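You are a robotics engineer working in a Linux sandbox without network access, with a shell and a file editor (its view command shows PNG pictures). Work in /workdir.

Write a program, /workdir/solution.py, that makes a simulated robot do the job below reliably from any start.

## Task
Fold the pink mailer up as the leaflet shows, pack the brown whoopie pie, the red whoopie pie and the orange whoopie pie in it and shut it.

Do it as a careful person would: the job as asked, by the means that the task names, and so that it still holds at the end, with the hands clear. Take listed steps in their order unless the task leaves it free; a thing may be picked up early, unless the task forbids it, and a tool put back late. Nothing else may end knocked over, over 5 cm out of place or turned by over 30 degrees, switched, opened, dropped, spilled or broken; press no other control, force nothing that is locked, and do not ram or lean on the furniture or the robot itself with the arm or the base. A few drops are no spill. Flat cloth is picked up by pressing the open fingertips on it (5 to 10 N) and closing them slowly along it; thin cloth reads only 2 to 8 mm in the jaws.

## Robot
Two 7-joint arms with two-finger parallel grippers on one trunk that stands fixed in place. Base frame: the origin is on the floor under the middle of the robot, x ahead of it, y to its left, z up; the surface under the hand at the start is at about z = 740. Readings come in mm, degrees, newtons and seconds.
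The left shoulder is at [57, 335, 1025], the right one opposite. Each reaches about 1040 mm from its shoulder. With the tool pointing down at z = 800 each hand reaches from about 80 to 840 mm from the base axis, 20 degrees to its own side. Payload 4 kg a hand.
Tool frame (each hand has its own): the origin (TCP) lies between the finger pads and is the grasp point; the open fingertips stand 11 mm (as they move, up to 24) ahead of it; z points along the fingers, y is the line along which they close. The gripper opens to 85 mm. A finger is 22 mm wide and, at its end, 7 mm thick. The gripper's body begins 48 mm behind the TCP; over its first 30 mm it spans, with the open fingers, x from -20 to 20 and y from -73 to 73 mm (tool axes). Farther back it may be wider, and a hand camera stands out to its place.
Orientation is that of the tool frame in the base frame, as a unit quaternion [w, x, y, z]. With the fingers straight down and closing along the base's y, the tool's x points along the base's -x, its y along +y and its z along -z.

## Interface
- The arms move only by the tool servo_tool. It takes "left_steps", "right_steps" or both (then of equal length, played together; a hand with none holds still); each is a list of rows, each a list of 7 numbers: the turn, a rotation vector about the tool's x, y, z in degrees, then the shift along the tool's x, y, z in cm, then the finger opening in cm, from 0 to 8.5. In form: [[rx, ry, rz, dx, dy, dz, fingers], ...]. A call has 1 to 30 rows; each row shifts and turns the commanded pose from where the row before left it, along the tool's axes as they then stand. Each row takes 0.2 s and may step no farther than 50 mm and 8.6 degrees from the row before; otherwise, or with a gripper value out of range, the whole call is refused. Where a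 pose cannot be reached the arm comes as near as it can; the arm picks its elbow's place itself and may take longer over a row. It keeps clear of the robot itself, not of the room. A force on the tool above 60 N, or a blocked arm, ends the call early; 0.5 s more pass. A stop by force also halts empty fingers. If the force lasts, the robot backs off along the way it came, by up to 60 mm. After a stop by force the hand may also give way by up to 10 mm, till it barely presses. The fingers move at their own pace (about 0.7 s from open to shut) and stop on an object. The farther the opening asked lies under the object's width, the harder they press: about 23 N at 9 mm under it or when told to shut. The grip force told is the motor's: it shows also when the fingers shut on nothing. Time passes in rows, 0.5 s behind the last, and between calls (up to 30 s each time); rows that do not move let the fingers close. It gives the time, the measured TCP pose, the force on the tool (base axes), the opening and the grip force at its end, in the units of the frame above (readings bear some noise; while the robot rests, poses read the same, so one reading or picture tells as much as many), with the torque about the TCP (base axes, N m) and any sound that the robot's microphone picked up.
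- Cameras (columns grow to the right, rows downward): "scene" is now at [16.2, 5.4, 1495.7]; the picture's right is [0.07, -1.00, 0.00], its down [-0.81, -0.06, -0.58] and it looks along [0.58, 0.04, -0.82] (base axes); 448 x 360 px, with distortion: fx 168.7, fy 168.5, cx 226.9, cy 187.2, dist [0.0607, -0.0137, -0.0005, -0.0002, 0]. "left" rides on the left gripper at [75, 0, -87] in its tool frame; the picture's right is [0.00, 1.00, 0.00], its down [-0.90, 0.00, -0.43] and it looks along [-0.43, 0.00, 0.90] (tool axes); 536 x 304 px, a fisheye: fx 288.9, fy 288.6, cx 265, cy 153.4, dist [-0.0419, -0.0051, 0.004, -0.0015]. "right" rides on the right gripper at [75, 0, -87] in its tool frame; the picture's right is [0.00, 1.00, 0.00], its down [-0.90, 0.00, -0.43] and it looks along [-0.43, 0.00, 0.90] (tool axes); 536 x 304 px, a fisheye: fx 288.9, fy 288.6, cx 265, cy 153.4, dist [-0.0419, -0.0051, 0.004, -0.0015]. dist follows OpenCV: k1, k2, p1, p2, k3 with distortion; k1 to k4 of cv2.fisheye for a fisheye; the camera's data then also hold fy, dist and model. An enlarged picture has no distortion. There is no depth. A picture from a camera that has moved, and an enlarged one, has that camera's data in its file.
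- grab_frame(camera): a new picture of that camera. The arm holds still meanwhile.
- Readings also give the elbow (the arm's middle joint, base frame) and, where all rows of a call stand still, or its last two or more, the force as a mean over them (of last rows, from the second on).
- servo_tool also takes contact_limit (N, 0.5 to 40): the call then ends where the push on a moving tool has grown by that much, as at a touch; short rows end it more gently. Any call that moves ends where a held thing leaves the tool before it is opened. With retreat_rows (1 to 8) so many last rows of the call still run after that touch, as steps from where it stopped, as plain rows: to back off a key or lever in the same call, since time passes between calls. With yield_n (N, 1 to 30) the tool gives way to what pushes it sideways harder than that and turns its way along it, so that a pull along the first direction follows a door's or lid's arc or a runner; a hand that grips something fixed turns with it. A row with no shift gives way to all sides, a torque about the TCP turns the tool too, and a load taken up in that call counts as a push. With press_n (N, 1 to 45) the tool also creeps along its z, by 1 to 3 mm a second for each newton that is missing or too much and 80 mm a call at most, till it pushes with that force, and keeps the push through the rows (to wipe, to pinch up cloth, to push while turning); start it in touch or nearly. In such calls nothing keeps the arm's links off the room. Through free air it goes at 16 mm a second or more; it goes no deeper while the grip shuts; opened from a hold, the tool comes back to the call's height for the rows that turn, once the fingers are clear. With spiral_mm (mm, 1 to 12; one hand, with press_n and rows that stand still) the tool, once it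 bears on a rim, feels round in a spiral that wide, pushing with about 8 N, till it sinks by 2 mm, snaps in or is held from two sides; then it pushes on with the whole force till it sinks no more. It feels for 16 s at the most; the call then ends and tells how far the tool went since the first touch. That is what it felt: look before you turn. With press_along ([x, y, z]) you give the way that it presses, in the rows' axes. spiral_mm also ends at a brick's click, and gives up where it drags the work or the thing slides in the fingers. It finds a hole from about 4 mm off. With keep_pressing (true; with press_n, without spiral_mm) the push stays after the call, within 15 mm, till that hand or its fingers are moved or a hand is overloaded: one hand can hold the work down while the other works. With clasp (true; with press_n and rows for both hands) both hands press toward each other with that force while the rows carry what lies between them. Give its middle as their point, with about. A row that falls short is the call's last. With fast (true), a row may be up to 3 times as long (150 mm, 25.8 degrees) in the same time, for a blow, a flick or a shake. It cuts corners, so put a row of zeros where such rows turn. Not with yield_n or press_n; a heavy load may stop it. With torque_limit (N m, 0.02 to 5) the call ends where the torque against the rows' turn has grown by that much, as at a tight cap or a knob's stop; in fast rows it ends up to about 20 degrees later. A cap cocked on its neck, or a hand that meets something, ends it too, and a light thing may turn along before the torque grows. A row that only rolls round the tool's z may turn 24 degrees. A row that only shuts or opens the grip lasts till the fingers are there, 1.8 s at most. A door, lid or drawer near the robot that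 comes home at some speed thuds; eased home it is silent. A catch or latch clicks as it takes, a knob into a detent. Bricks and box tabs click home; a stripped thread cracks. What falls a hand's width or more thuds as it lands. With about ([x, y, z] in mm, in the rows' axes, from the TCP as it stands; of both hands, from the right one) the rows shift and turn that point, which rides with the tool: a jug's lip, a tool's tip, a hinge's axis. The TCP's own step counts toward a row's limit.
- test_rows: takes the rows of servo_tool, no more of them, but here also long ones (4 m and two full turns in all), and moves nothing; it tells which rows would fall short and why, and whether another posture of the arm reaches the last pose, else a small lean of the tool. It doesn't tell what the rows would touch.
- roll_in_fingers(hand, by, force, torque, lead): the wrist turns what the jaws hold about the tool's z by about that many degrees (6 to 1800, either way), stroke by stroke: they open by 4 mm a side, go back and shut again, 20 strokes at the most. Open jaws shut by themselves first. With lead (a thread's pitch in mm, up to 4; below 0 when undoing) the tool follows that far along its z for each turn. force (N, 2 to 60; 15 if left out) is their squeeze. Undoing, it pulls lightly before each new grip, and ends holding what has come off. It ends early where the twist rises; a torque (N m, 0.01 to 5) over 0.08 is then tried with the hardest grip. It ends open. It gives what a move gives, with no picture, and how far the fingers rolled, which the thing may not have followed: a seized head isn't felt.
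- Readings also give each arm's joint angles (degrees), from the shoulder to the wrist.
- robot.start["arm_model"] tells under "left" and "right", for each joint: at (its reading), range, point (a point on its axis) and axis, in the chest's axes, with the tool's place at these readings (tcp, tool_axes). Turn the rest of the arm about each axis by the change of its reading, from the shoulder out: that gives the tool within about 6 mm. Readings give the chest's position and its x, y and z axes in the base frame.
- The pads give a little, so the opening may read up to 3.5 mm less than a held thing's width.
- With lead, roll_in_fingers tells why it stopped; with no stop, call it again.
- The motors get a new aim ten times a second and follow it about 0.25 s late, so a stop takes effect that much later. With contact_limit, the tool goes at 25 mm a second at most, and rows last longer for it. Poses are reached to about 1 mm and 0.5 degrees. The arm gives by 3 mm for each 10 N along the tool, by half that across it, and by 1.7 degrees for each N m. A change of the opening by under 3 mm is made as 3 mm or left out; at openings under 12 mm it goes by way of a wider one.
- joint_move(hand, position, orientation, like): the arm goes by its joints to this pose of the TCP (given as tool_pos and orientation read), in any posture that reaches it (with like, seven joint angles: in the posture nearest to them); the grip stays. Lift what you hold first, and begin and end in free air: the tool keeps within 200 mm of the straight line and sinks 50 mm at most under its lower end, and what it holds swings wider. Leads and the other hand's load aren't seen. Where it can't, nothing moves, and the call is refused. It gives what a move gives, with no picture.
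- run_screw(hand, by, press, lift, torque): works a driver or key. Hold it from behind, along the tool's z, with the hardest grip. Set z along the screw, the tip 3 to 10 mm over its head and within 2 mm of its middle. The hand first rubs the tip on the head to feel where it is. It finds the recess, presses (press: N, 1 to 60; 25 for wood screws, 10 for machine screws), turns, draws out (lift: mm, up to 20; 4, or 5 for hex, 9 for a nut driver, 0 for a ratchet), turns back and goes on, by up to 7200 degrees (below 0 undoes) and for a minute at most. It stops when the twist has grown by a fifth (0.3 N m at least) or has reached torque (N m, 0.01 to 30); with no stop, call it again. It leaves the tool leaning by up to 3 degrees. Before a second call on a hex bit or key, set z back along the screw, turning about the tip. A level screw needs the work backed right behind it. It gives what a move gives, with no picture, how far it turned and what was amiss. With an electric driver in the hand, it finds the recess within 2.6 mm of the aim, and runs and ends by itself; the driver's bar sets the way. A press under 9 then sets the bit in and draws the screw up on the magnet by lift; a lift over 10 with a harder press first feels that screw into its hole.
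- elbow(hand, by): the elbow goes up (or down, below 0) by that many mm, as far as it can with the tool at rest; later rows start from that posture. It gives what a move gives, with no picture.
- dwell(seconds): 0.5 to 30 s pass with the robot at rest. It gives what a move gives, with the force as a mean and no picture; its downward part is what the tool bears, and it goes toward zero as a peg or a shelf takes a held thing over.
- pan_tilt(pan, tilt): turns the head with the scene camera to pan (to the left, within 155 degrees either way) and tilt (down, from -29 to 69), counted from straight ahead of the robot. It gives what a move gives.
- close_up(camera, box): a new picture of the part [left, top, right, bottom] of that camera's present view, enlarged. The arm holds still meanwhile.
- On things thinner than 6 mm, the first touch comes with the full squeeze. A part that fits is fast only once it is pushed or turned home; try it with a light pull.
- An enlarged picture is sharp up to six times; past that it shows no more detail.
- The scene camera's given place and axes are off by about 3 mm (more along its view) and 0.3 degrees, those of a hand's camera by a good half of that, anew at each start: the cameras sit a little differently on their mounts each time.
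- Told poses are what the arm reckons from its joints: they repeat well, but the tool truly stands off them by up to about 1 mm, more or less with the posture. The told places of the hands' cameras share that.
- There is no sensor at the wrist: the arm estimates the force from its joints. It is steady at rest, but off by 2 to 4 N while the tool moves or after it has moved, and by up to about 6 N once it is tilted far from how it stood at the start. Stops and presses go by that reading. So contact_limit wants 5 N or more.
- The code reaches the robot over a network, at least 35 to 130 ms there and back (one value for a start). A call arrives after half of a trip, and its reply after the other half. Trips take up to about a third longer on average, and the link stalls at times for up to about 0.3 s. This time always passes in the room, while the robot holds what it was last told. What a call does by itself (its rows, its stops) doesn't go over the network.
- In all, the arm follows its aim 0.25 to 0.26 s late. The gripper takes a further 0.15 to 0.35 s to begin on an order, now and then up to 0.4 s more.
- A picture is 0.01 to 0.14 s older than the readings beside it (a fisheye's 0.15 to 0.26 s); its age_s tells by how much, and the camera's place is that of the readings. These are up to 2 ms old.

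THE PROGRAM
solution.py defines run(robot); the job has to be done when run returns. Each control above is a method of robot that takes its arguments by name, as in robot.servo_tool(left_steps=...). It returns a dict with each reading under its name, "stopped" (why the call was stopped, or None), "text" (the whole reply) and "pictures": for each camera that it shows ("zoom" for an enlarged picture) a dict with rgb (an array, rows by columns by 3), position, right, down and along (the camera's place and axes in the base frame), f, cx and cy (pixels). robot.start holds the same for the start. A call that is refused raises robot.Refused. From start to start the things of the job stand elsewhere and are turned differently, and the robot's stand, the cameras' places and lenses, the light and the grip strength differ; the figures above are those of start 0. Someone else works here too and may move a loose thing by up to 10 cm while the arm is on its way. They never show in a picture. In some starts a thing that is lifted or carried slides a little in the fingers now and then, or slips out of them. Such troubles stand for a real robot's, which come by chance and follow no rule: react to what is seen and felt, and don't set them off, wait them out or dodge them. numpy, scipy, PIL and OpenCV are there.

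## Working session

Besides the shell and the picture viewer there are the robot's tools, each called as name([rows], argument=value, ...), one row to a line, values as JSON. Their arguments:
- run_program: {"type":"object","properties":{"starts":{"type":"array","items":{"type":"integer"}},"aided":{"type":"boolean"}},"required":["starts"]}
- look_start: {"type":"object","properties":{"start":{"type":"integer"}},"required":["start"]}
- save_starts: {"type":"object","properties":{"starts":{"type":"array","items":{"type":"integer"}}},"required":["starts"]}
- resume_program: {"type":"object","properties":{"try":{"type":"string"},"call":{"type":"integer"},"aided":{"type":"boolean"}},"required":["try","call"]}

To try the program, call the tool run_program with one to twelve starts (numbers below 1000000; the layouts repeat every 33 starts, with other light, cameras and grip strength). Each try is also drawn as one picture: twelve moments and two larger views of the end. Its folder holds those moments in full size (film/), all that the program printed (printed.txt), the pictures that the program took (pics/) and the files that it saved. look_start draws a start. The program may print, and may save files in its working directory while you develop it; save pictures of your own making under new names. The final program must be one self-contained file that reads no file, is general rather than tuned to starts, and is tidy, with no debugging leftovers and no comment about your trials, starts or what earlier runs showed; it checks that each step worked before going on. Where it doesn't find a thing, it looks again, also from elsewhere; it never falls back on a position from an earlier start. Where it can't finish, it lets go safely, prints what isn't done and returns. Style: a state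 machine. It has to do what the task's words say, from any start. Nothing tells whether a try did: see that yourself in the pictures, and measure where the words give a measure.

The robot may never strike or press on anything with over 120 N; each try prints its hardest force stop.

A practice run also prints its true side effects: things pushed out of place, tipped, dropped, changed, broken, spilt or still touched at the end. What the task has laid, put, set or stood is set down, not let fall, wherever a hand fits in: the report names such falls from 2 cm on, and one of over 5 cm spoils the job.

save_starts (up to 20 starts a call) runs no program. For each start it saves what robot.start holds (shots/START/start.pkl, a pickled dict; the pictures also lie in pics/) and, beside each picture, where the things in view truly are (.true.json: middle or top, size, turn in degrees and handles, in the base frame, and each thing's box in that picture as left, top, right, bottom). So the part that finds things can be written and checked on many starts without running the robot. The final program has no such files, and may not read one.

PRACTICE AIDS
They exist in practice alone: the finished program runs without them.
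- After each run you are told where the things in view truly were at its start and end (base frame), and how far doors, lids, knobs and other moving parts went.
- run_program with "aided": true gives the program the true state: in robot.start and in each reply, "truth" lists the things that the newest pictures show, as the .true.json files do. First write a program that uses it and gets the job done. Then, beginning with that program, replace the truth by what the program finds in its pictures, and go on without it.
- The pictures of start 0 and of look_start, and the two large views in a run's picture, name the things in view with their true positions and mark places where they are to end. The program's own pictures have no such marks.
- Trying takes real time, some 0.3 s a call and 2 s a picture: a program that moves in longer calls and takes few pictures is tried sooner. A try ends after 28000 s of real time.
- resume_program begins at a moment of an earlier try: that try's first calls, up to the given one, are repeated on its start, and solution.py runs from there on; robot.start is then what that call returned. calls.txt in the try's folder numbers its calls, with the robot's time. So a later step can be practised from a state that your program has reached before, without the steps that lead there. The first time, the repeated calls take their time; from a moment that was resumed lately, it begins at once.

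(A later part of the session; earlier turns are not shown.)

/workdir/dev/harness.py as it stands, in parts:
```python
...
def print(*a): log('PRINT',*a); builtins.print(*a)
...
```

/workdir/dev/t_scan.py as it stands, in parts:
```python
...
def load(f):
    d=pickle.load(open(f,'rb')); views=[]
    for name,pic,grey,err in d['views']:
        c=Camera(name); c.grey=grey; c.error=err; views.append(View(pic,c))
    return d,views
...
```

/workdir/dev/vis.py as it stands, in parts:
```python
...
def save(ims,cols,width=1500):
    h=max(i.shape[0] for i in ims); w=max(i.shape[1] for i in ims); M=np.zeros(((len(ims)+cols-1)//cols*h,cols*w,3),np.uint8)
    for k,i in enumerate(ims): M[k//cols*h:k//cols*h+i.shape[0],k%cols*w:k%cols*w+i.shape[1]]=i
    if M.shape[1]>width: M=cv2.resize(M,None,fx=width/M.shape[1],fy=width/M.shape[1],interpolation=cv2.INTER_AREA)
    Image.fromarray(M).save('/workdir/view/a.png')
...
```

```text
truly, at the end (base frame, mm): pink mailer middle [505.0, -174.0, 741.0], turned -94.0 degrees; pink mailer inside top [509.0, -174.0, 743.0], turned -94.0 degrees; pink mailer right wall top middle [499.0, -274.0, 799.0], turned to 93.8 degrees (shut 90.0, open 0.0); pink mailer right outer wall middle [498.0, -277.0, 771.0], turned to 89.5 degrees (shut 90.0, open 0.0); pink mailer right lid wing middle [500.0, -264.0, 776.0], turned to 95.0 degrees (shut 90.0, open 0.0); pink mailer right inner wall middle [499.0, -270.0, 771.0], turned to 85.5 degrees (shut 90.0, open 0.0); pink mailer lid middle [506.0, -174.0, 797.0], turned to 91.5 degrees (shut 90.0, open 0.0); pink mailer front wall middle [454.0, -171.0, 770.0], turned to 89.4 degrees (shut 90.0, open 0.0); pink mailer tuck flap middle [457.0, -171.0, 770.0], turned to 88.0 degrees (shut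 90.0, open 0.0); pink mailer back wall middle [556.0, -178.0, 771.0], turned to 91.0 degrees (shut 90.0, open 0.0); serving board middle [605.0, 255.0, 745.0], turned 17.0 degrees; berry cream round middle [671.0, 428.0, 750.0], turned 90.0 degrees; vanilla cream round middle [672.0, 512.0, 750.0], turned 90.0 degrees; pink mailer left wall top middle [512.0, -74.0, 800.0], turned to 83.7 degrees (shut 90.0, open 0.0); pink mailer left lid wing middle [513.0, -83.0, 776.0], turned to 92.5 degrees (shut 90.0, open 0.0); pink mailer left front ear middle [483.0, -72.0, 769.0], turned to 89.4 degrees (shut 90.0, open 0.0)
truly, parts that move: pink mailer right lid wing turns from 90 (shut) to 0 (open) degrees: -0 at the start, -0 to 159.9 on the way, 95 at the end; pink mailer right back ear turns from 90 (shut) to 0 (open) degrees: -0 at the start, -73.2 to 146.5 on the way, 89.5 at the end; pink mailer back wall turns from 90 (shut) to 0 (open) degrees: -0.1 at the start, -0.4 to 159.4 on the way, 91 at the end; pink mailer right inner wall turns from 90 (shut) to 0 (open) degrees: -0 at the start, -0 to 99.8 on the way, 85.5 at the end; pink mailer lid turns from 90 (shut) to 0 (open) degrees: -0 at the start, -48 to 91.5 on the way, 91.5 at the end; pink mailer right wall top turns from 90 (shut) to 0 (open) degrees: -0 at the start, -0 to 99.4 on the way, 93.8 at the end; pink mailer left back ear turns from 90 (shut) to 0 (open) degrees: 0 at the start, -73.2 to 145.9 on the way, 89.5 at the end; pink mailer left lid wing turns from 90 (shut) to 0 (open) degrees: -0 at the start, -0 to 156.1 on the way, 92.5 at the end
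The mailer is folded up, packed and shut.

start 215: the program ran to its end; ended at 825 s after 457 calls; force stops 0; side effects: none; picture: runs/108_start215/film.png
truly, at the start (base frame, mm): pink mailer middle [457.0, -144.0, 741.0], turned -88.0 degrees; brown whoopie pie middle [658.0, 90.0, 766.0], turned 121.0 degrees; pink mailer inside top [461.0, -144.0, 743.0], turned -88.0 degrees; red whoopie pie middle [599.0, 150.0, 766.0], turned 135.0 degrees; orange whoopie pie middle [540.0, 209.0, 766.0], turned 149.0 degrees; pink mailer right back ear middle [539.0, -265.0, 741.0], turned to 0.0 degrees (shut 90.0, open 0.0); pink mailer back wall middle [538.0, -142.0, 741.0], turned to -0.0 degrees (shut 90.0, open 0.0); pink mailer right outer wall middle [461.0, -277.0, 741.0], turned to -0.0 degrees (shut 90.0, open 0.0); pink mailer right wall top middle [461.0, -309.0, 741.0], turned to -0.0 degrees (shut 90.0, open 0.0); pink mailer right lid wing middle [620.0, -253.0, 741.0], turned to 0.0 degrees (shut 90.0, open 0.0); pink mailer right front ear middle [381.0, -269.0, 741.0], turned to -0.0 degrees (shut 90.0, open 0.0); pink mailer lid middle [616.0, -140.0, 741.0], turned to -0.0 degrees (shut 90.0, open 0.0); pink mailer right inner wall middle [462.0, -341.0, 741.0], turned to -0.0 degrees (shut 90.0, open 0.0); pink mailer front wall middle [377.0, -147.0, 741.0], turned to 0.0 degrees (shut 90.0, open 0.0); pink mailer left back ear middle [533.0, -20.0, 741.0], turned to 0.0 degrees (shut 90.0, open 0.0); pink mailer tuck flap middle [692.0, -138.0, 741.0], turned to -0.0 degrees (shut 90.0, open 0.0)
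truly, at the end (base frame, mm): pink mailer middle [509.0, -203.0, 741.0], turned -92.0 degrees; pink mailer inside top [513.0, -204.0, 743.0], turned -92.0 degrees; pink mailer right wall top middle [505.0, -304.0, 799.0], turned to 94.5 degrees (shut 90.0, open 0.0); pink mailer right outer wall middle [505.0, -307.0, 771.0], turned to 89.5 degrees (shut 90.0, open 0.0); pink mailer right lid wing middle [507.0, -295.0, 777.0], turned to 92.0 degrees (shut 90.0, open 0.0); pink mailer right inner wall middle [505.0, -300.0, 771.0], turned to 84.7 degrees (shut 90.0, open 0.0); pink mailer lid middle [509.0, -203.0, 798.0], turned to 91.0 degrees (shut 90.0, open 0.0); pink mailer front wall middle [457.0, -202.0, 770.0], turned to 89.6 degrees (shut 90.0, open 0.0); pink mailer tuck flap middle [460.0, -202.0, 771.0], turned to 88.5 degrees (shut 90.0, open 0.0); pink mailer back wall middle [560.0, -205.0, 771.0], turned to 90.8 degrees (shut 90.0, open 0.0); pink mailer left wall top middle [512.0, -103.0, 800.0], turned to 83.6 degrees (shut 90.0, open 0.0); vanilla cream round middle [671.0, 412.0, 750.0], turned 90.0 degrees; pink mailer left lid wing middle [513.0, -113.0, 777.0], turned to 93.8 degrees (shut 90.0, open 0.0); pink mailer left front ear middle [483.0, -102.0, 769.0], turned to 89.4 degrees (shut 90.0, open 0.0); berry cream round middle [670.0, 328.0, 750.0], turned 90.0 degrees; pink mailer left inner wall middle [512.0, -107.0, 772.0], turned to 95.6 degrees (shut 90.0, open 0.0)
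truly, parts that move: pink mailer right back ear turns from 90 (shut) to 0 (open) degrees: 0 at the start, -72.2 to 146.8 on the way, 89.5 at the end; pink mailer back wall turns from 90 (shut) to 0 (open) degrees: -0 at the start, -0.2 to 159.1 on the way, 90.8 at the end; pink mailer right outer wall turns from 90 (shut) to 0 (open) degrees: -0 at the start, -0 to 90.4 on the way, 89.5 at the end; pink mailer right wall top turns from 90 (shut) to 0 (open) degrees: -0 at the start, -0 to 99.4 on the way, 94.5 at the end; pink mailer right lid wing turns from 90 (shut) to 0 (open) degrees: 0 at the start, 0 to 157.6 on the way, 92 at the end; pink mailer right front ear turns from 90 (shut) to 0 (open) degrees: -0 at the start, -68.3 to 149.4 on the way, 89.4 at the end; pink mailer lid turns from 90 (shut) to 0 (open) degrees: -0 at the start, -46.7 to 91 on the way, 91 at the end; pink mailer right inner wall turns from 90 (shut) to 0 (open) degrees: -0 at the start, -0 to 107.9 on the way, 84.7 at the end
The mailer is folded up, packed and shut.
```

```bash
cd /workdir && python3 dev/inbox.py 108; for d in runs/108_start*; do echo "$d: $(cat $d/printed.txt | tr '\n' '|')"; done; cat dev/inbox.py | head -40
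```

```text
runs/108_start206: The mailer is folded up, packed and shut.|
runs/108_start207: The mailer is folded up, packed and shut.|
runs/108_start208: The mailer is folded up, packed and shut.|
runs/108_start209: The mailer is folded up, packed and shut.|
runs/108_start210: The mailer is folded up, packed and shut.|
runs/108_start211: The mailer is folded up, packed and shut.|
runs/108_start212: The mailer is folded up, packed and shut.|
runs/108_start213: The mailer is folded up, packed and shut.|
runs/108_start214: The mailer is folded up, packed and shut.|
runs/108_start215: The mailer is folded up, packed and shut.|
from vis import *
from PIL import ImageDraw
run=sys.argv[1]; ims=[]
for d in sorted(glob.glob(f'/workdir/runs/{run}_*')):
    fs=sorted(glob.glob(d+'/pics/*_left.png'),key=lambda f:int(f.split('/')[-1].split('_')[0]))
    best=None
    for f in fs[::-1][:16]:
        p=json.load(open(f[:-4]+'.json'))
        if p['along'][2]<-0.7 and 880<p['position'][2]<960 and p['position'][1]<-100 and abs(p['right'][1])>0.9: best=f; break
    im=Image.open(best).convert('RGB').crop((90,20,450,250)); ImageDraw.Draw(im).text((4,4),d.split('start')[1],fill='blue'); ims.append(np.array(im))
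save(ims,4,1440)
```

View /workdir/view/a.png

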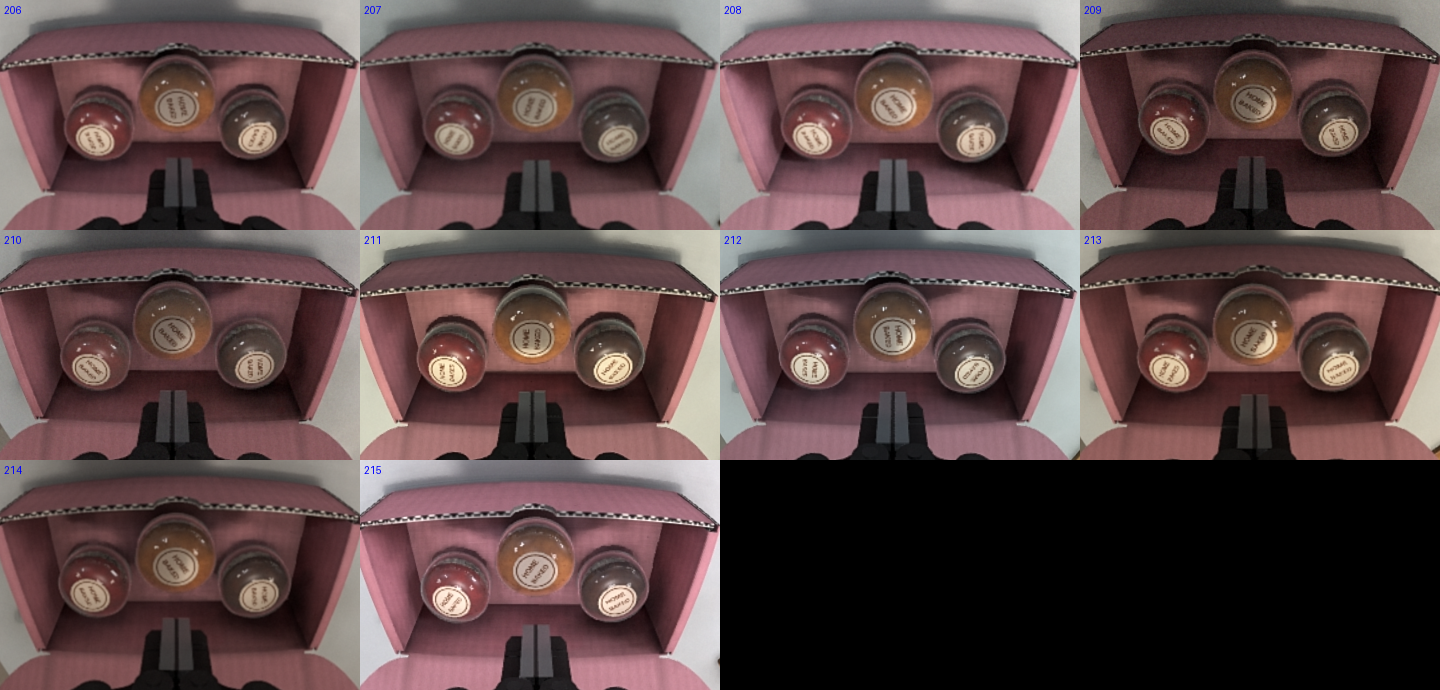

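```bash
cd /workdir && grep -n "^def \|^class \|    def " solution.py | sed -n 1,220p | grep -n -i "pie\|pack\|grip\|lift\|carry\|take" ; echo; ls runs/108_start206; sed -n 1,8p runs/108_start206/calls.txt | cut -c1-220
```

```text
75:644:def pie_tint(view, sticker):
76:654:def name_pies(view, stickers, colours):
79:695:def is_left_behind(view, sticker, lift):
90:773:    def take(self, reply):
95:791:    def grips(self, hand):
101:849:    def move(self, ways, step=45, turn=8, carrying=False, **options):
123:996:    def lifted(self, hand, height, opening=None):
133:1047:    def cage(self, places, grip, gap, height=None):
134:1066:    def choose_grip(self, route):
135:1068:        def part(grip):
136:1072:        def worth(grip):
137:1084:    def over_notches(self, places, grip):
138:1088:    def slide_blank(self, places, grip, quick=False):
171:1325:    def at_pie(self, sticker, height, opening):
175:1348:    def hindrance(self, points, pies):
176:1355:    def low_way(self, sticker, pies):
178:1368:    def holds_pie(self):
179:1371:    def surround_pie(self, sticker):
180:1376:    def lift_pie(self, sticker):
181:1381:    def set_pie_down(self):
182:1385:    def carry_pie(self, sticker, corners, x, y):
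184:1400:    def put_pie_back(self):
185:1405:    def release_pie(self):
186:1411:    def shove_pie(self, place, goal):
188:1423:    def slanting(self, sticker, bearing, lean, roll, height, opening=PIE_GRIP, back=0):
189:1429:    def free_side(self, sticker, pies):
191:1443:    def turn_pie_over(self, sticker, bearing):
217:1665:    def slide(self, places, grip, quick=False):

calls.txt
film
film.png
pics
printed.txt
solution.py
1 4.9 s joint_move
2 9.3 s joint_move
3 10.4 s pan_tilt
4 10.5 s grab_frame
5 10.6 s close_up
6 12.3 s close_up
7 14.7 s servo_tool
8 14.8 s grab_frame
```

```bash
cd /workdir && sed -n 290,400p runs/108_start213/calls.txt | cut -c1-150
```

```text
290 503.8 s grab_frame
291 510.5 s servo_tool
292 512.8 s servo_tool
293 515.0 s servo_tool
294 518.2 s servo_tool
295 521.6 s servo_tool
296 524.0 s servo_tool
297 527.2 s servo_tool
298 529.7 s servo_tool
299 532.2 s dwell
300 534.5 s servo_tool
301 535.6 s servo_tool
302 535.7 s close_up
303 535.8 s grab_frame
304 535.9 s grab_frame
305 537.5 s servo_tool
306 538.4 s servo_tool
307 540.0 s servo_tool
308 540.8 s servo_tool
309 542.8 s servo_tool
310 550.1 s servo_tool
311 552.8 s servo_tool
312 553.6 s servo_tool
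313 556.4 s servo_tool
314 557.4 s joint_move
315 557.5 s close_up
316 557.6 s grab_frame
317 557.7 s grab_frame
318 558.6 s servo_tool
319 560.4 s servo_tool
320 563.6 s joint_move
321 563.7 s close_up
322 563.8 s grab_frame
323 563.9 s grab_frame
324 564.9 s servo_tool
325 565.7 s servo_tool
326 565.8 s close_up
327 566.0 s close_up
328 570.0 s servo_tool
329 570.1 s grab_frame
330 572.9 s servo_tool
331 573.0 s grab_frame
332 574.5 s servo_tool
333 574.6 s grab_frame
334 575.7 s servo_tool
335 577.1 s servo_tool
336 578.0 s servo_tool
337 578.1 s grab_frame
338 583.3 s servo_tool
339 585.1 s servo_tool
340 586.5 s servo_tool
341 587.9 s servo_tool
342 589.6 s servo_tool
343 589.7 s grab_frame
344 591.2 s servo_tool
345 594.2 s servo_tool
346 595.5 s servo_tool
347 595.6 s close_up
348 595.7 s grab_frame
349 595.8 s grab_frame
350 598.9 s servo_tool
351 599.0 s grab_frame
352 600.8 s servo_tool
353 600.9 s grab_frame
354 602.4 s servo_tool
355 602.5 s grab_frame
356 603.5 s servo_tool
357 605.1 s servo_tool
358 606.1 s servo_tool
359 606.2 s grab_frame
360 611.3 s servo_tool
361 613.1 s servo_tool
362 614.5 s servo_tool
363 616.0 s servo_tool
364 617.8 s servo_tool
365 617.9 s grab_frame
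366 619.5 s servo_tool
367 622.5 s servo_tool
368 623.9 s servo_tool
369 624.0 s close_up
370 624.1 s grab_frame
371 624.2 s grab_frame
372 627.5 s servo_tool
373 627.6 s grab_frame
374 629.6 s servo_tool
375 629.7 s grab_frame
376 631.2 s servo_tool
377 631.3 s grab_frame
378 632.3 s servo_tool
379 633.7 s servo_tool
380 634.7 s servo_tool
381 634.8 s grab_frame
382 639.9 s servo_tool
383 641.7 s servo_tool
384 643.1 s servo_tool
385 644.5 s servo_tool
386 646.4 s servo_tool
387 646.5 s grab_frame
388 646.7 s close_up
389 646.8 s grab_frame
390 646.9 s grab_frame
391 647.9 s servo_tool
392 652.2 s servo_tool
393 653.6 s servo_tool
394 654.4 s servo_tool
395 656.0 s servo_tool
396 657.8 s servo_tool
397 657.9 s close_up
398 658.0 s grab_frame
399 658.1 s grab_frame
400 660.6 s servo_tool
```

```bash
cd /workdir && sed -n 1366,1410p solution.py; grep -n "lift_pie\|surround_pie\|carry_pie" solution.py
```

```text
        return [*spots[list(np.unravel_index(costs.argmin(), costs.shape))], ends[1]]

    def holds_pie(self):
        return self.arms.grips(LEFT) and abs(self.arms.opening(LEFT) - self.PIE_GRIP) < 3

    def surround_pie(self, sticker):
        """Bring the open fingers to where the hand can stand still while they close on the pie."""
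        self.picked_at = self.at_pie(sticker, self.GRIP_HEIGHT, self.PIE_GRIP)
        self.arms.move({LEFT: [opened(self.picked_at, 70)]}, step=12)

    def lift_pie(self, sticker):
        self.surround_pie(sticker)
        self.arms.move({LEFT: [self.picked_at] * 2})
        self.arms.move({LEFT: [raised(self.picked_at, self.FIRST_LIFT)]}, step=6)

    def set_pie_down(self):
        """Stand the pie where it was picked, and open the fingers round it."""
        self.arms.move({LEFT: [self.picked_at] + [opened(self.picked_at, 70)] * 4}, step=7)

    def carry_pie(self, sticker, corners, x, y):
        """Take the pie along the corners and over the wall, and stand it on the box's floor."""
        held_at = self.picked_at[2] - TABLE_HEIGHT - foot_of(sticker)

        def foot_at(x, y, z):
            return self.in_box(x, y, z + held_at, self.PIE_GRIP)

        way = [foot_at(*self.mailer.local(corner)[:2], self.CARRY_HEIGHT) for corner in corners]
        legs = ((way + [foot_at(-145, -20, 76), foot_at(-28, min(y - 15, 0), 76), foot_at(x, y, 46)], 25),
                ([foot_at(x, y, 2 * HALF_CARD + 2)], 7))
        for way, step in legs:
            if not self.holds_pie() or self.arms.move({LEFT: way}, step=step, carrying=True):
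                self.lost_at = self.arms.tip(LEFT)
                raise Trouble("the pie is not in the fingers")

    def put_pie_back(self):
        start, end = self.at_least(LEFT, 82), raised(self.picked_at, 60)
        self.arms.move({LEFT: [start, *self.round_lid(start, end), end]}, step=25)
        self.set_pie_down()

    def release_pie(self):
        self.arms.move({LEFT: [self.lifted(LEFT, 0, 56)] * 4})
        x, y, _ = self.tip(LEFT)
        self.arms.move({LEFT: [self.in_box(x, y - 6, 50, 56)]}, step=12)
        self.arms.travel({LEFT: [self.in_box(x, y - 18, 95, 56), self.in_box(0, -5, 95, 0)]})

1371:    def surround_pie(self, sticker):
1376:    def lift_pie(self, sticker):
1377:        self.surround_pie(sticker)
1385:    def carry_pie(self, sticker, corners, x, y):
1858:                    self.surround_pie(measured)
1870:            self.lift_pie(sticker)
1897:            self.carry_pie(self.pick_up_pie(colour, sticker), corners, *place)
```

```bash
cd /workdir && awk 'NR>=1800 && NR<=1915' solution.py
```

```text
    def find_board(self):
        for x, y, span in ((690, 160, 280), (640, -60, 400)):
            stickers = self.pies_from_head(PIES, vec(x, y, self.mailer.z + BOARD_HEIGHT + STICKER_HEIGHT), span)
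            if len(stickers) > 1:
                return np.median(list(stickers.values()), 0)
        raise Trouble("the pies are not to be seen")

    def look_down_on(self, place, colours):
        """Look for pies with the left hand's camera. Returns where the first colour's lies if it shows no sticker."""
        centre = vec(*place[:2], TABLE_HEIGHT + BOARD_HEIGHT / 2 + STICKER_HEIGHT)
        self.arms.travel({LEFT: [vec(*centre + (-25, 0, 185), -12, 0, -180, 70)]})
        view = self.eyes.from_hand(LEFT)
        self.stickers = self.loose_pies(view, find_stickers(view, centre, 200, 1.5), colours) | self.stickers
        bare = [find for find in find_outlines(view, centre, 170)
                if all(np.linalg.norm(find[0] - sticker) > 50 for sticker in self.stickers.values())]
        return None if colours[0] in self.stickers else self.loose_pies(view, bare, colours[:1]).get(colours[0])

    def search_round(self, place, colours):
        """Look for the first colour's pie round a place. If it shows no sticker, turn it over till it does."""
        for x in (0, -110, 110):
            pie = self.look_down_on(place + x * EX, colours)
            for _ in range(4):
                if pie is not None and (pie := self.look_down_on(pie, colours)) is not None:
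                    self.turn_pie_over(pie, self.free_side(pie, self.stickers.values()))
            if colours[0] in self.stickers:
                return

    def spot_pie(self, colours):
        """Where the first colour's sticker is. The head camera looks for it first, then the left hand's."""
        colour = colours[0]
        if colour not in self.stickers:
            self.park(LEFT)
        if self.board is None:
            self.board = self.find_board()
        for span in (140, 220):
            if colour not in self.stickers:
                self.stickers = self.pies_from_head(colours, self.board, span)
        for place in (self.lost_at, self.board):
            if colour not in self.stickers and place is not None:
                self.search_round(place, colours)
        if colour not in self.stickers:
            raise Trouble(f"the {colour} pie is not to be seen")
        return self.stickers.pop(colour)

    def home_in_on_pie(self, colour):
        """Bring the open left fingers down round the pie. Returns the place of its sticker."""
        colours = PIES[PIES.index(colour):]
        for _ in range(3):
            sticker = self.spot_pie(colours)
            above = self.at_pie(sticker, 120, 70)
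            detour = self.round_lid(self.arms.aim[LEFT], above) if self.tip(LEFT)[0] > -150 else []
            self.arms.travel({LEFT: detour + [above]})
            view = self.eyes.from_hand(LEFT)
            finds = find_stickers(view, sticker, 25) or find_outlines(view, sticker, 25)
            if finds:
                self.arms.travel({LEFT: [self.at_pie(finds[0][0], 50, 70)]}, step=12)
                measured = measure_sticker(self.eyes.from_hand(LEFT), finds[0][0])
                if measured is not None:
                    self.surround_pie(measured)
                    darkness, closer = fit_ring(self.eyes.from_hand(LEFT), measured, 4)
                    return closer if darkness > FAINTEST_RING else measured
            self.stickers.clear()
            if finds:
                self.search_round(sticker, colours)
        raise Trouble(f"the {colour} pie does not keep its place")

    def pick_up_pie(self, colour, sticker):
        """Lift the pie a little and see that it has come along. If it has slipped, set it down and grip it anew.
        Returns where its sticker was at the grip that held."""
        for _ in range(4):
            self.lift_pie(sticker)
            if self.holds_pie() and not is_left_behind(self.eyes.from_hand(LEFT), sticker, self.FIRST_LIFT):
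                return sticker
            self.set_pie_down()
            sticker = measure_sticker(self.eyes.from_hand(LEFT), sticker)
            if sticker is None:
                break
        raise Trouble(f"the {colour} pie does not stay in the fingers")

    def packed_pies(self):
        """Where pies lie in the box, as the left hand sees them from above it."""
        view = self.eyes.from_hand(LEFT)
        stickers = find_stickers(view, self.mailer.world((0, 0, 2 * HALF_CARD + STICKER_HEIGHT)), 100)
        return [self.mailer.local(sticker)[:2] for sticker, _ in stickers if self.is_in_box(sticker)]

    def count_packed(self):
        self.arms.travel({LEFT: self.round_lid(self.arms.aim[LEFT], self.in_box(0, -5, 95, 0))
                          + [self.in_box(0, -5, 95, 0)]})
        return len(self.packed_pies())

    def pack_pie(self, colour):
        number = PIES.index(colour) + 1
        goal = vec(*PIE_PLACES[colour])
        place = np.clip(goal, -28, 28)  # the fingers have no room to open nearer to a side wall
        if not self.attempt or self.count_packed() < number:
            sticker = self.home_in_on_pie(colour)
            corners = self.low_way(sticker, self.stickers.values())
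            self.carry_pie(self.pick_up_pie(colour, sticker), corners, *place)
            self.release_pie()
        pies = self.packed_pies()
        if len(pies) < number:
            raise Trouble(f"the {colour} pie is not to be seen in the box")
        if goal[0]:
            self.shove_pie(min(pies, key=lambda pie: np.linalg.norm(pie - place)), goal)
        self.look()

    # The lid

    def turn_wing_in(self, hand):
        self.hold_rim(OTHER[hand])
        self.look_under_hand("lid")
        self.fold_wing(hand, self.elevation(), 18 - self.attempt)

    def crease_flap(self):
        self.hold_rim(LEFT)
        self.look_under_hand("lid")
```

```bash
cd /workdir && cat > dev/regrips.py <<'E'
import glob,json,sys
import numpy as np
for run in sys.argv[1:]:
    for d in sorted(glob.glob(f'/workdir/runs/{run}_*')):
        calls=[l.split() for l in open(d+'/calls.txt')]
        t=[float(c[1]) for c in calls]; k=[c[3] for c in calls]
        hits=[]
        for i in range(len(k)-5):
            if t[i]>480 and k[i]=='grab_frame' and k[i+1:i+4]==['servo_tool']*3:
                du=np.diff(t[i:i+4])
                if 0.7<du[0]<1.5 and 1.1<du[1]<2.2 and 0.75<du[2]<1.35 and k[i-1]=='servo_tool':
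                    hits.append((int(calls[i][0]),k[i+4][0]))
        print(d.split('/')[-1],len(hits),hits,open(d+'/printed.txt').read().replace('\n','|')[:120])
E
python3 dev/regrips.py 106 107 108
```

```text
106_start198 2 [(301, 'g'), (323, 'g')] The mailer is folded up, packed and shut.|
106_start199 2 [(308, 'g'), (330, 'g')] The mailer is folded up, packed and shut.|
106_start200 4 [(323, 'g'), (346, 'g'), (352, 'g'), (374, 'g')] Could not press the lid shut: the crease of the lid panel rests at 82 degrees|The mailer is folded up, packed and shut.|
106_start201 2 [(308, 'g'), (352, 'g')] The mailer is folded up, packed and shut.|
106_start202 3 [(304, 'g'), (326, 'g'), (348, 'g')] The mailer is folded up, packed and shut.|
106_start203 2 [(345, 'g'), (367, 'g')] The mailer is folded up, packed and shut.|
106_start204 3 [(338, 'g'), (360, 'g'), (382, 'g')] The mailer is folded up, packed and shut.|
106_start205 3 [(324, 'g'), (368, 'g'), (374, 'g')] The mailer is folded up, packed and shut.|
106_start216 4 [(308, 'g'), (330, 'g'), (352, 'g'), (358, 'g')] Could not raise the front wall: a pose is out of reach|The mailer is folded up, packed and shut.|
106_start217 2 [(286, 'g'), (308, 'g')] The mailer is folded up, packed and shut.|
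106_start218 3 [(287, 'g'), (309, 'g'), (336, 'g')] The mailer is folded up, packed and shut.|
106_start219 1 [(358, 'g')] Could not pack the red pie: the pie is not in the fingers|The mailer is folded up, packed and shut.|
107_start220 3 [(302, 'g'), (324, 'g'), (346, 'g')] The mailer is folded up, packed and shut.|
107_start221 2 [(301, 'g'), (323, 'g')] The mailer is folded up, packed and shut.|
107_start222 3 [(302, 'g'), (324, 'g'), (346, 'g')] The mailer is folded up, packed and shut.|
107_start223 2 [(324, 'g'), (368, 'g')] The mailer is folded up, packed and shut.|
107_start224 3 [(307, 'g'), (329, 'g'), (351, 'g')] The mailer is folded up, packed and shut.|
107_start225 2 [(323, 'g'), (345, 'g')] The mailer is folded up, packed and shut.|
107_start226 3 [(301, 'g'), (323, 'g'), (345, 'g')] The mailer is folded up, packed and shut.|
107_start227 3 [(305, 'g'), (328, 'g'), (351, 'g')] The mailer is folded up, packed and shut.|
107_start228 2 [(318, 'g'), (362, 'g')] The mailer is folded up, packed and shut.|
107_start229 2 [(318, 'g'), (340, 'g')] The mailer is folded up, packed and shut.|
107_start230 1 [(352, 'g')] The mailer is folded up, packed and shut.|
108_start206 1 [(346, 'g')] The mailer is folded up, packed and shut.|
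108_start207 2 [(286, 'g'), (314, 'g')] The mailer is folded up, packed and shut.|
108_start208 2 [(344, 'g'), (366, 'g')] The mailer is folded up, packed and shut.|
108_start209 2 [(346, 'g'), (368, 'g')] The mailer is folded up, packed and shut.|
108_start210 2 [(305, 'g'), (349, 'g')] The mailer is folded up, packed and shut.|
108_start211 2 [(286, 'g'), (330, 'g')] The mailer is folded up, packed and shut.|
108_start212 3 [(303, 'g'), (325, 'g'), (347, 'g')] The mailer is folded up, packed and shut.|
108_start213 3 [(333, 'g'), (355, 'g'), (377, 'g')] The mailer is folded up, packed and shut.|
108_start214 3 [(318, 'g'), (340, 'g'), (362, 'g')] The mailer is folded up, packed and shut.|
108_start215 2 [(309, 'g'), (315, 'g')] The mailer is folded up, packed and shut.|
```

```bash
cd /workdir && cat > dev/regrips.py <<'E'
import glob,re,sys
code={'servo_tool':'S','grab_frame':'G','close_up':'C','joint_move':'J','dwell':'D','pan_tilt':'P'}
for run in sys.argv[1:]:
    for d in sorted(glob.glob(f'/workdir/runs/{run}_*')):
        calls=[l.split() for l in open(d+'/calls.txt')]
        s=''.join(code.get(c[3],'?') for c in calls)
        ms=[m for m in re.finditer(r'SGSGSG(SSSG?(?:SGSSSG?)*)',s) if float(calls[m.start()][1])>470]
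        print(d.split('/')[-1],[(m.start(1)+1,m.group(1).count('SSS')) for m in ms])
E
python3 dev/regrips.py 106 107 108
```

```text
106_start198 [(302, 1), (324, 1), (346, 1)]
106_start199 [(303, 2), (331, 1), (353, 1)]
106_start200 [(324, 1), (347, 2), (375, 1)]
106_start201 [(303, 2), (331, 1), (353, 1)]
106_start202 [(305, 1), (327, 1), (349, 1)]
106_start203 [(324, 1), (346, 1), (368, 1)]
106_start204 [(339, 1), (361, 1), (383, 1)]
106_start205 [(325, 1), (347, 1), (369, 2)]
106_start216 [(309, 1), (331, 1), (353, 2)]
106_start217 [(287, 1), (309, 1), (331, 1)]
106_start218 [(288, 1), (310, 1), (332, 2)]
106_start219 [(287, 1), (309, 1), (337, 1), (359, 1)]
107_start220 [(303, 1), (325, 1), (347, 1)]
107_start221 [(302, 1), (324, 2), (352, 1)]
107_start222 [(303, 1), (325, 1), (347, 1)]
107_start223 [(325, 1), (347, 1), (369, 1)]
107_start224 [(308, 1), (330, 1), (352, 1)]
107_start225 [(318, 2), (346, 1), (368, 1)]
107_start226 [(302, 1), (324, 1), (346, 1)]
107_start227 [(306, 1), (329, 1), (352, 1)]
107_start228 [(319, 1), (341, 1), (363, 1)]
107_start229 [(319, 1), (341, 1), (363, 1)]
107_start230 [(324, 1), (347, 2), (375, 1)]
108_start206 [(303, 1), (325, 1), (347, 1)]
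108_start207 [(287, 1), (309, 1), (337, 1)]
108_start208 [(323, 1), (345, 1), (367, 1)]
108_start209 [(325, 1), (347, 1), (369, 1)]
108_start210 [(306, 1), (328, 1), (350, 1)]
108_start211 [(287, 1), (309, 1), (331, 1)]
108_start212 [(304, 1), (326, 1), (348, 1)]
108_start213 [(334, 1), (356, 1), (378, 1)]
108_start214 [(319, 1), (341, 1), (363, 1)]
108_start215 [(288, 1), (310, 2), (338, 2)]
```

```bash
cd /workdir && sed -n 303,345p runs/108_start207/calls.txt; ls runs/108_start207/pics | grep png | tail -50 | tr '\n' ' '; echo; echo; sed -n 303,345p runs/108_start215/calls.txt | awk '{printf "%s:%s ", $1, substr($4,1,1)}'; cmp solution.py runs/108_start207/solution.py && echo same
```

```text
303 554.0 s servo_tool
304 554.1 s grab_frame
305 555.9 s servo_tool
306 556.0 s grab_frame
307 557.5 s servo_tool
308 557.7 s grab_frame
309 558.7 s servo_tool
310 560.3 s servo_tool
311 561.8 s servo_tool
312 562.9 s servo_tool
313 565.5 s servo_tool
314 565.6 s grab_frame
315 566.5 s servo_tool
316 568.0 s servo_tool
317 569.0 s servo_tool
318 569.1 s grab_frame
319 574.4 s servo_tool
320 576.4 s servo_tool
321 577.8 s servo_tool
322 579.3 s servo_tool
323 581.1 s servo_tool
324 581.2 s grab_frame
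325 582.7 s servo_tool
326 585.7 s servo_tool
327 587.2 s servo_tool
328 587.3 s close_up
329 587.5 s grab_frame
330 587.6 s grab_frame
331 590.7 s servo_tool
332 590.8 s grab_frame
333 592.6 s servo_tool
334 592.8 s grab_frame
335 594.2 s servo_tool
336 594.3 s grab_frame
337 595.4 s servo_tool
338 597.7 s servo_tool
339 598.7 s servo_tool
340 598.8 s grab_frame
341 603.7 s servo_tool
342 605.5 s servo_tool
343 607.0 s servo_tool
344 608.4 s servo_tool
345 610.2 s servo_tool
347_left.png 349_left.png 351_left.png 357_left.png 361_left.png 367_left.png 372_zoom.png 373_left.png 374_right.png 376_left.png 378_left.png 380_left.png 384_left.png 390_left.png 391_zoom.png 392_left.png 393_right.png 401_zoom.png 402_left.png 403_right.png 412_zoom.png 413_left.png 414_right.png 422_zoom.png 423_left.png 424_right.png 434_zoom.png 435_left.png 436_right.png 437_zoom.png 438_left.png 439_right.png 448_zoom.png 449_left.png 450_right.png 457_zoom.png 458_left.png 459_right.png 469_zoom.png 470_left.png 471_right.png 478_zoom.png 479_left.png 480_right.png 487_zoom.png 488_left.png 489_right.png 496_zoom.png 497_left.png 498_right.png 

303:g 304:s 305:g 306:s 307:g 308:s 309:g 310:s 311:s 312:s 313:g 314:s 315:g 316:s 317:s 318:s 319:g 320:s 321:s 322:s 323:s 324:s 325:g 326:s 327:s 328:s 329:c 330:g 331:g 332:s 333:g 334:s 335:g 336:s 337:g 338:s 339:s 340:s 341:g 342:s 343:g 344:s 345:s same
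```

```bash
cd /workdir && python3 - <<'E'
from PIL import Image, ImageDraw
import glob,json
def seq(run):
    fs=sorted(glob.glob(f'runs/{run}/pics/*_left.png'),key=lambda f:int(f.split('/')[-1].split('_')[0]))
    out=[]
    for f in fs:
        p=json.load(open(f[:-4]+'.json'))
        n=int(f.split('/')[-1].split('_')[0])
        if n>300 and p['position'][1]>0 and p['position'][2]<900 and p['along'][2]<-0.6: out.append((f,n,round(p['position'][2])))
    return out
rows=[seq('108_start207'),seq('108_start215')]
for r in rows: print([(n,z) for _,n,z in r])
W,H=268,200
cols=7
items=[]
for name,r in zip(('207','215'),rows):
    items+= [(name,*x) for x in r]
    while len(items)%cols: items.append(None)
M=Image.new('RGB',(cols*W,(len(items)//cols)*H))
for i,it in enumerate(items):
    if it is None: continue
    im=Image.open(it[1]).convert('RGB').crop((131,90,399,290))
    ImageDraw.Draw(im).text((4,4),f'{it[0]} #{it[2]} z{it[3]}',fill='blue')
    M.paste(im,((i%cols)*W,(i//cols)*H))
M.save('view/b.png')
E
```

```text
[(326, 885), (328, 847), (332, 858), (349, 885), (351, 846), (357, 847), (361, 859), (378, 886), (380, 848), (384, 859)]
[(326, 885), (328, 847), (332, 859), (349, 885), (351, 848), (355, 859), (357, 847), (362, 859), (378, 885), (380, 849), (385, 860), (387, 848), (391, 859)]
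```

View /workdir/view/b.png

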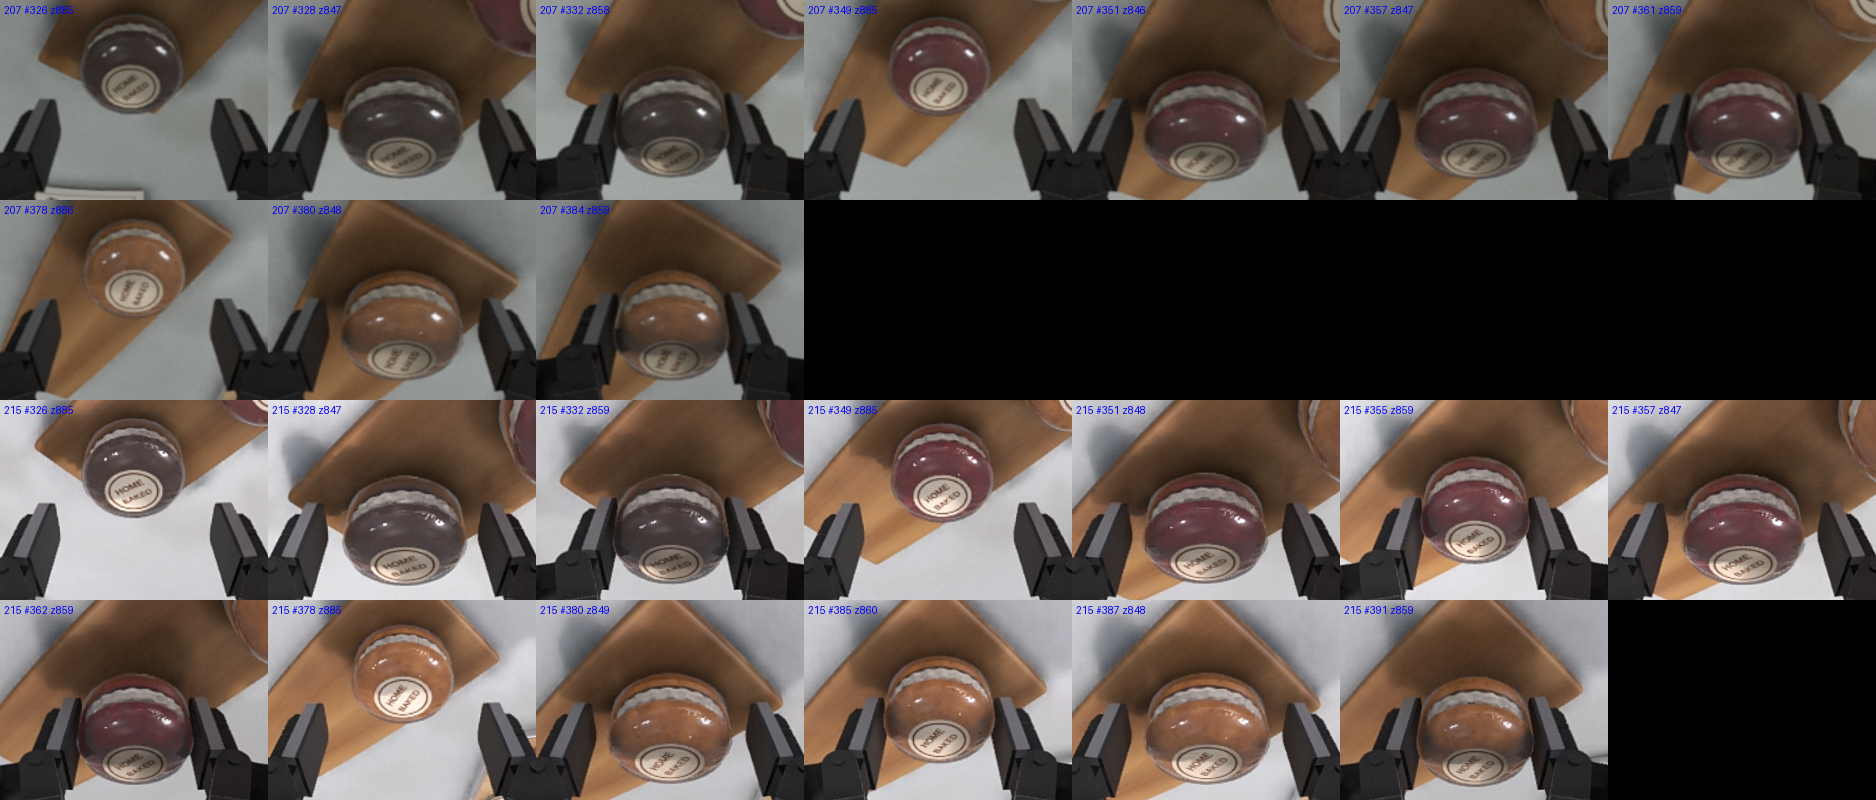

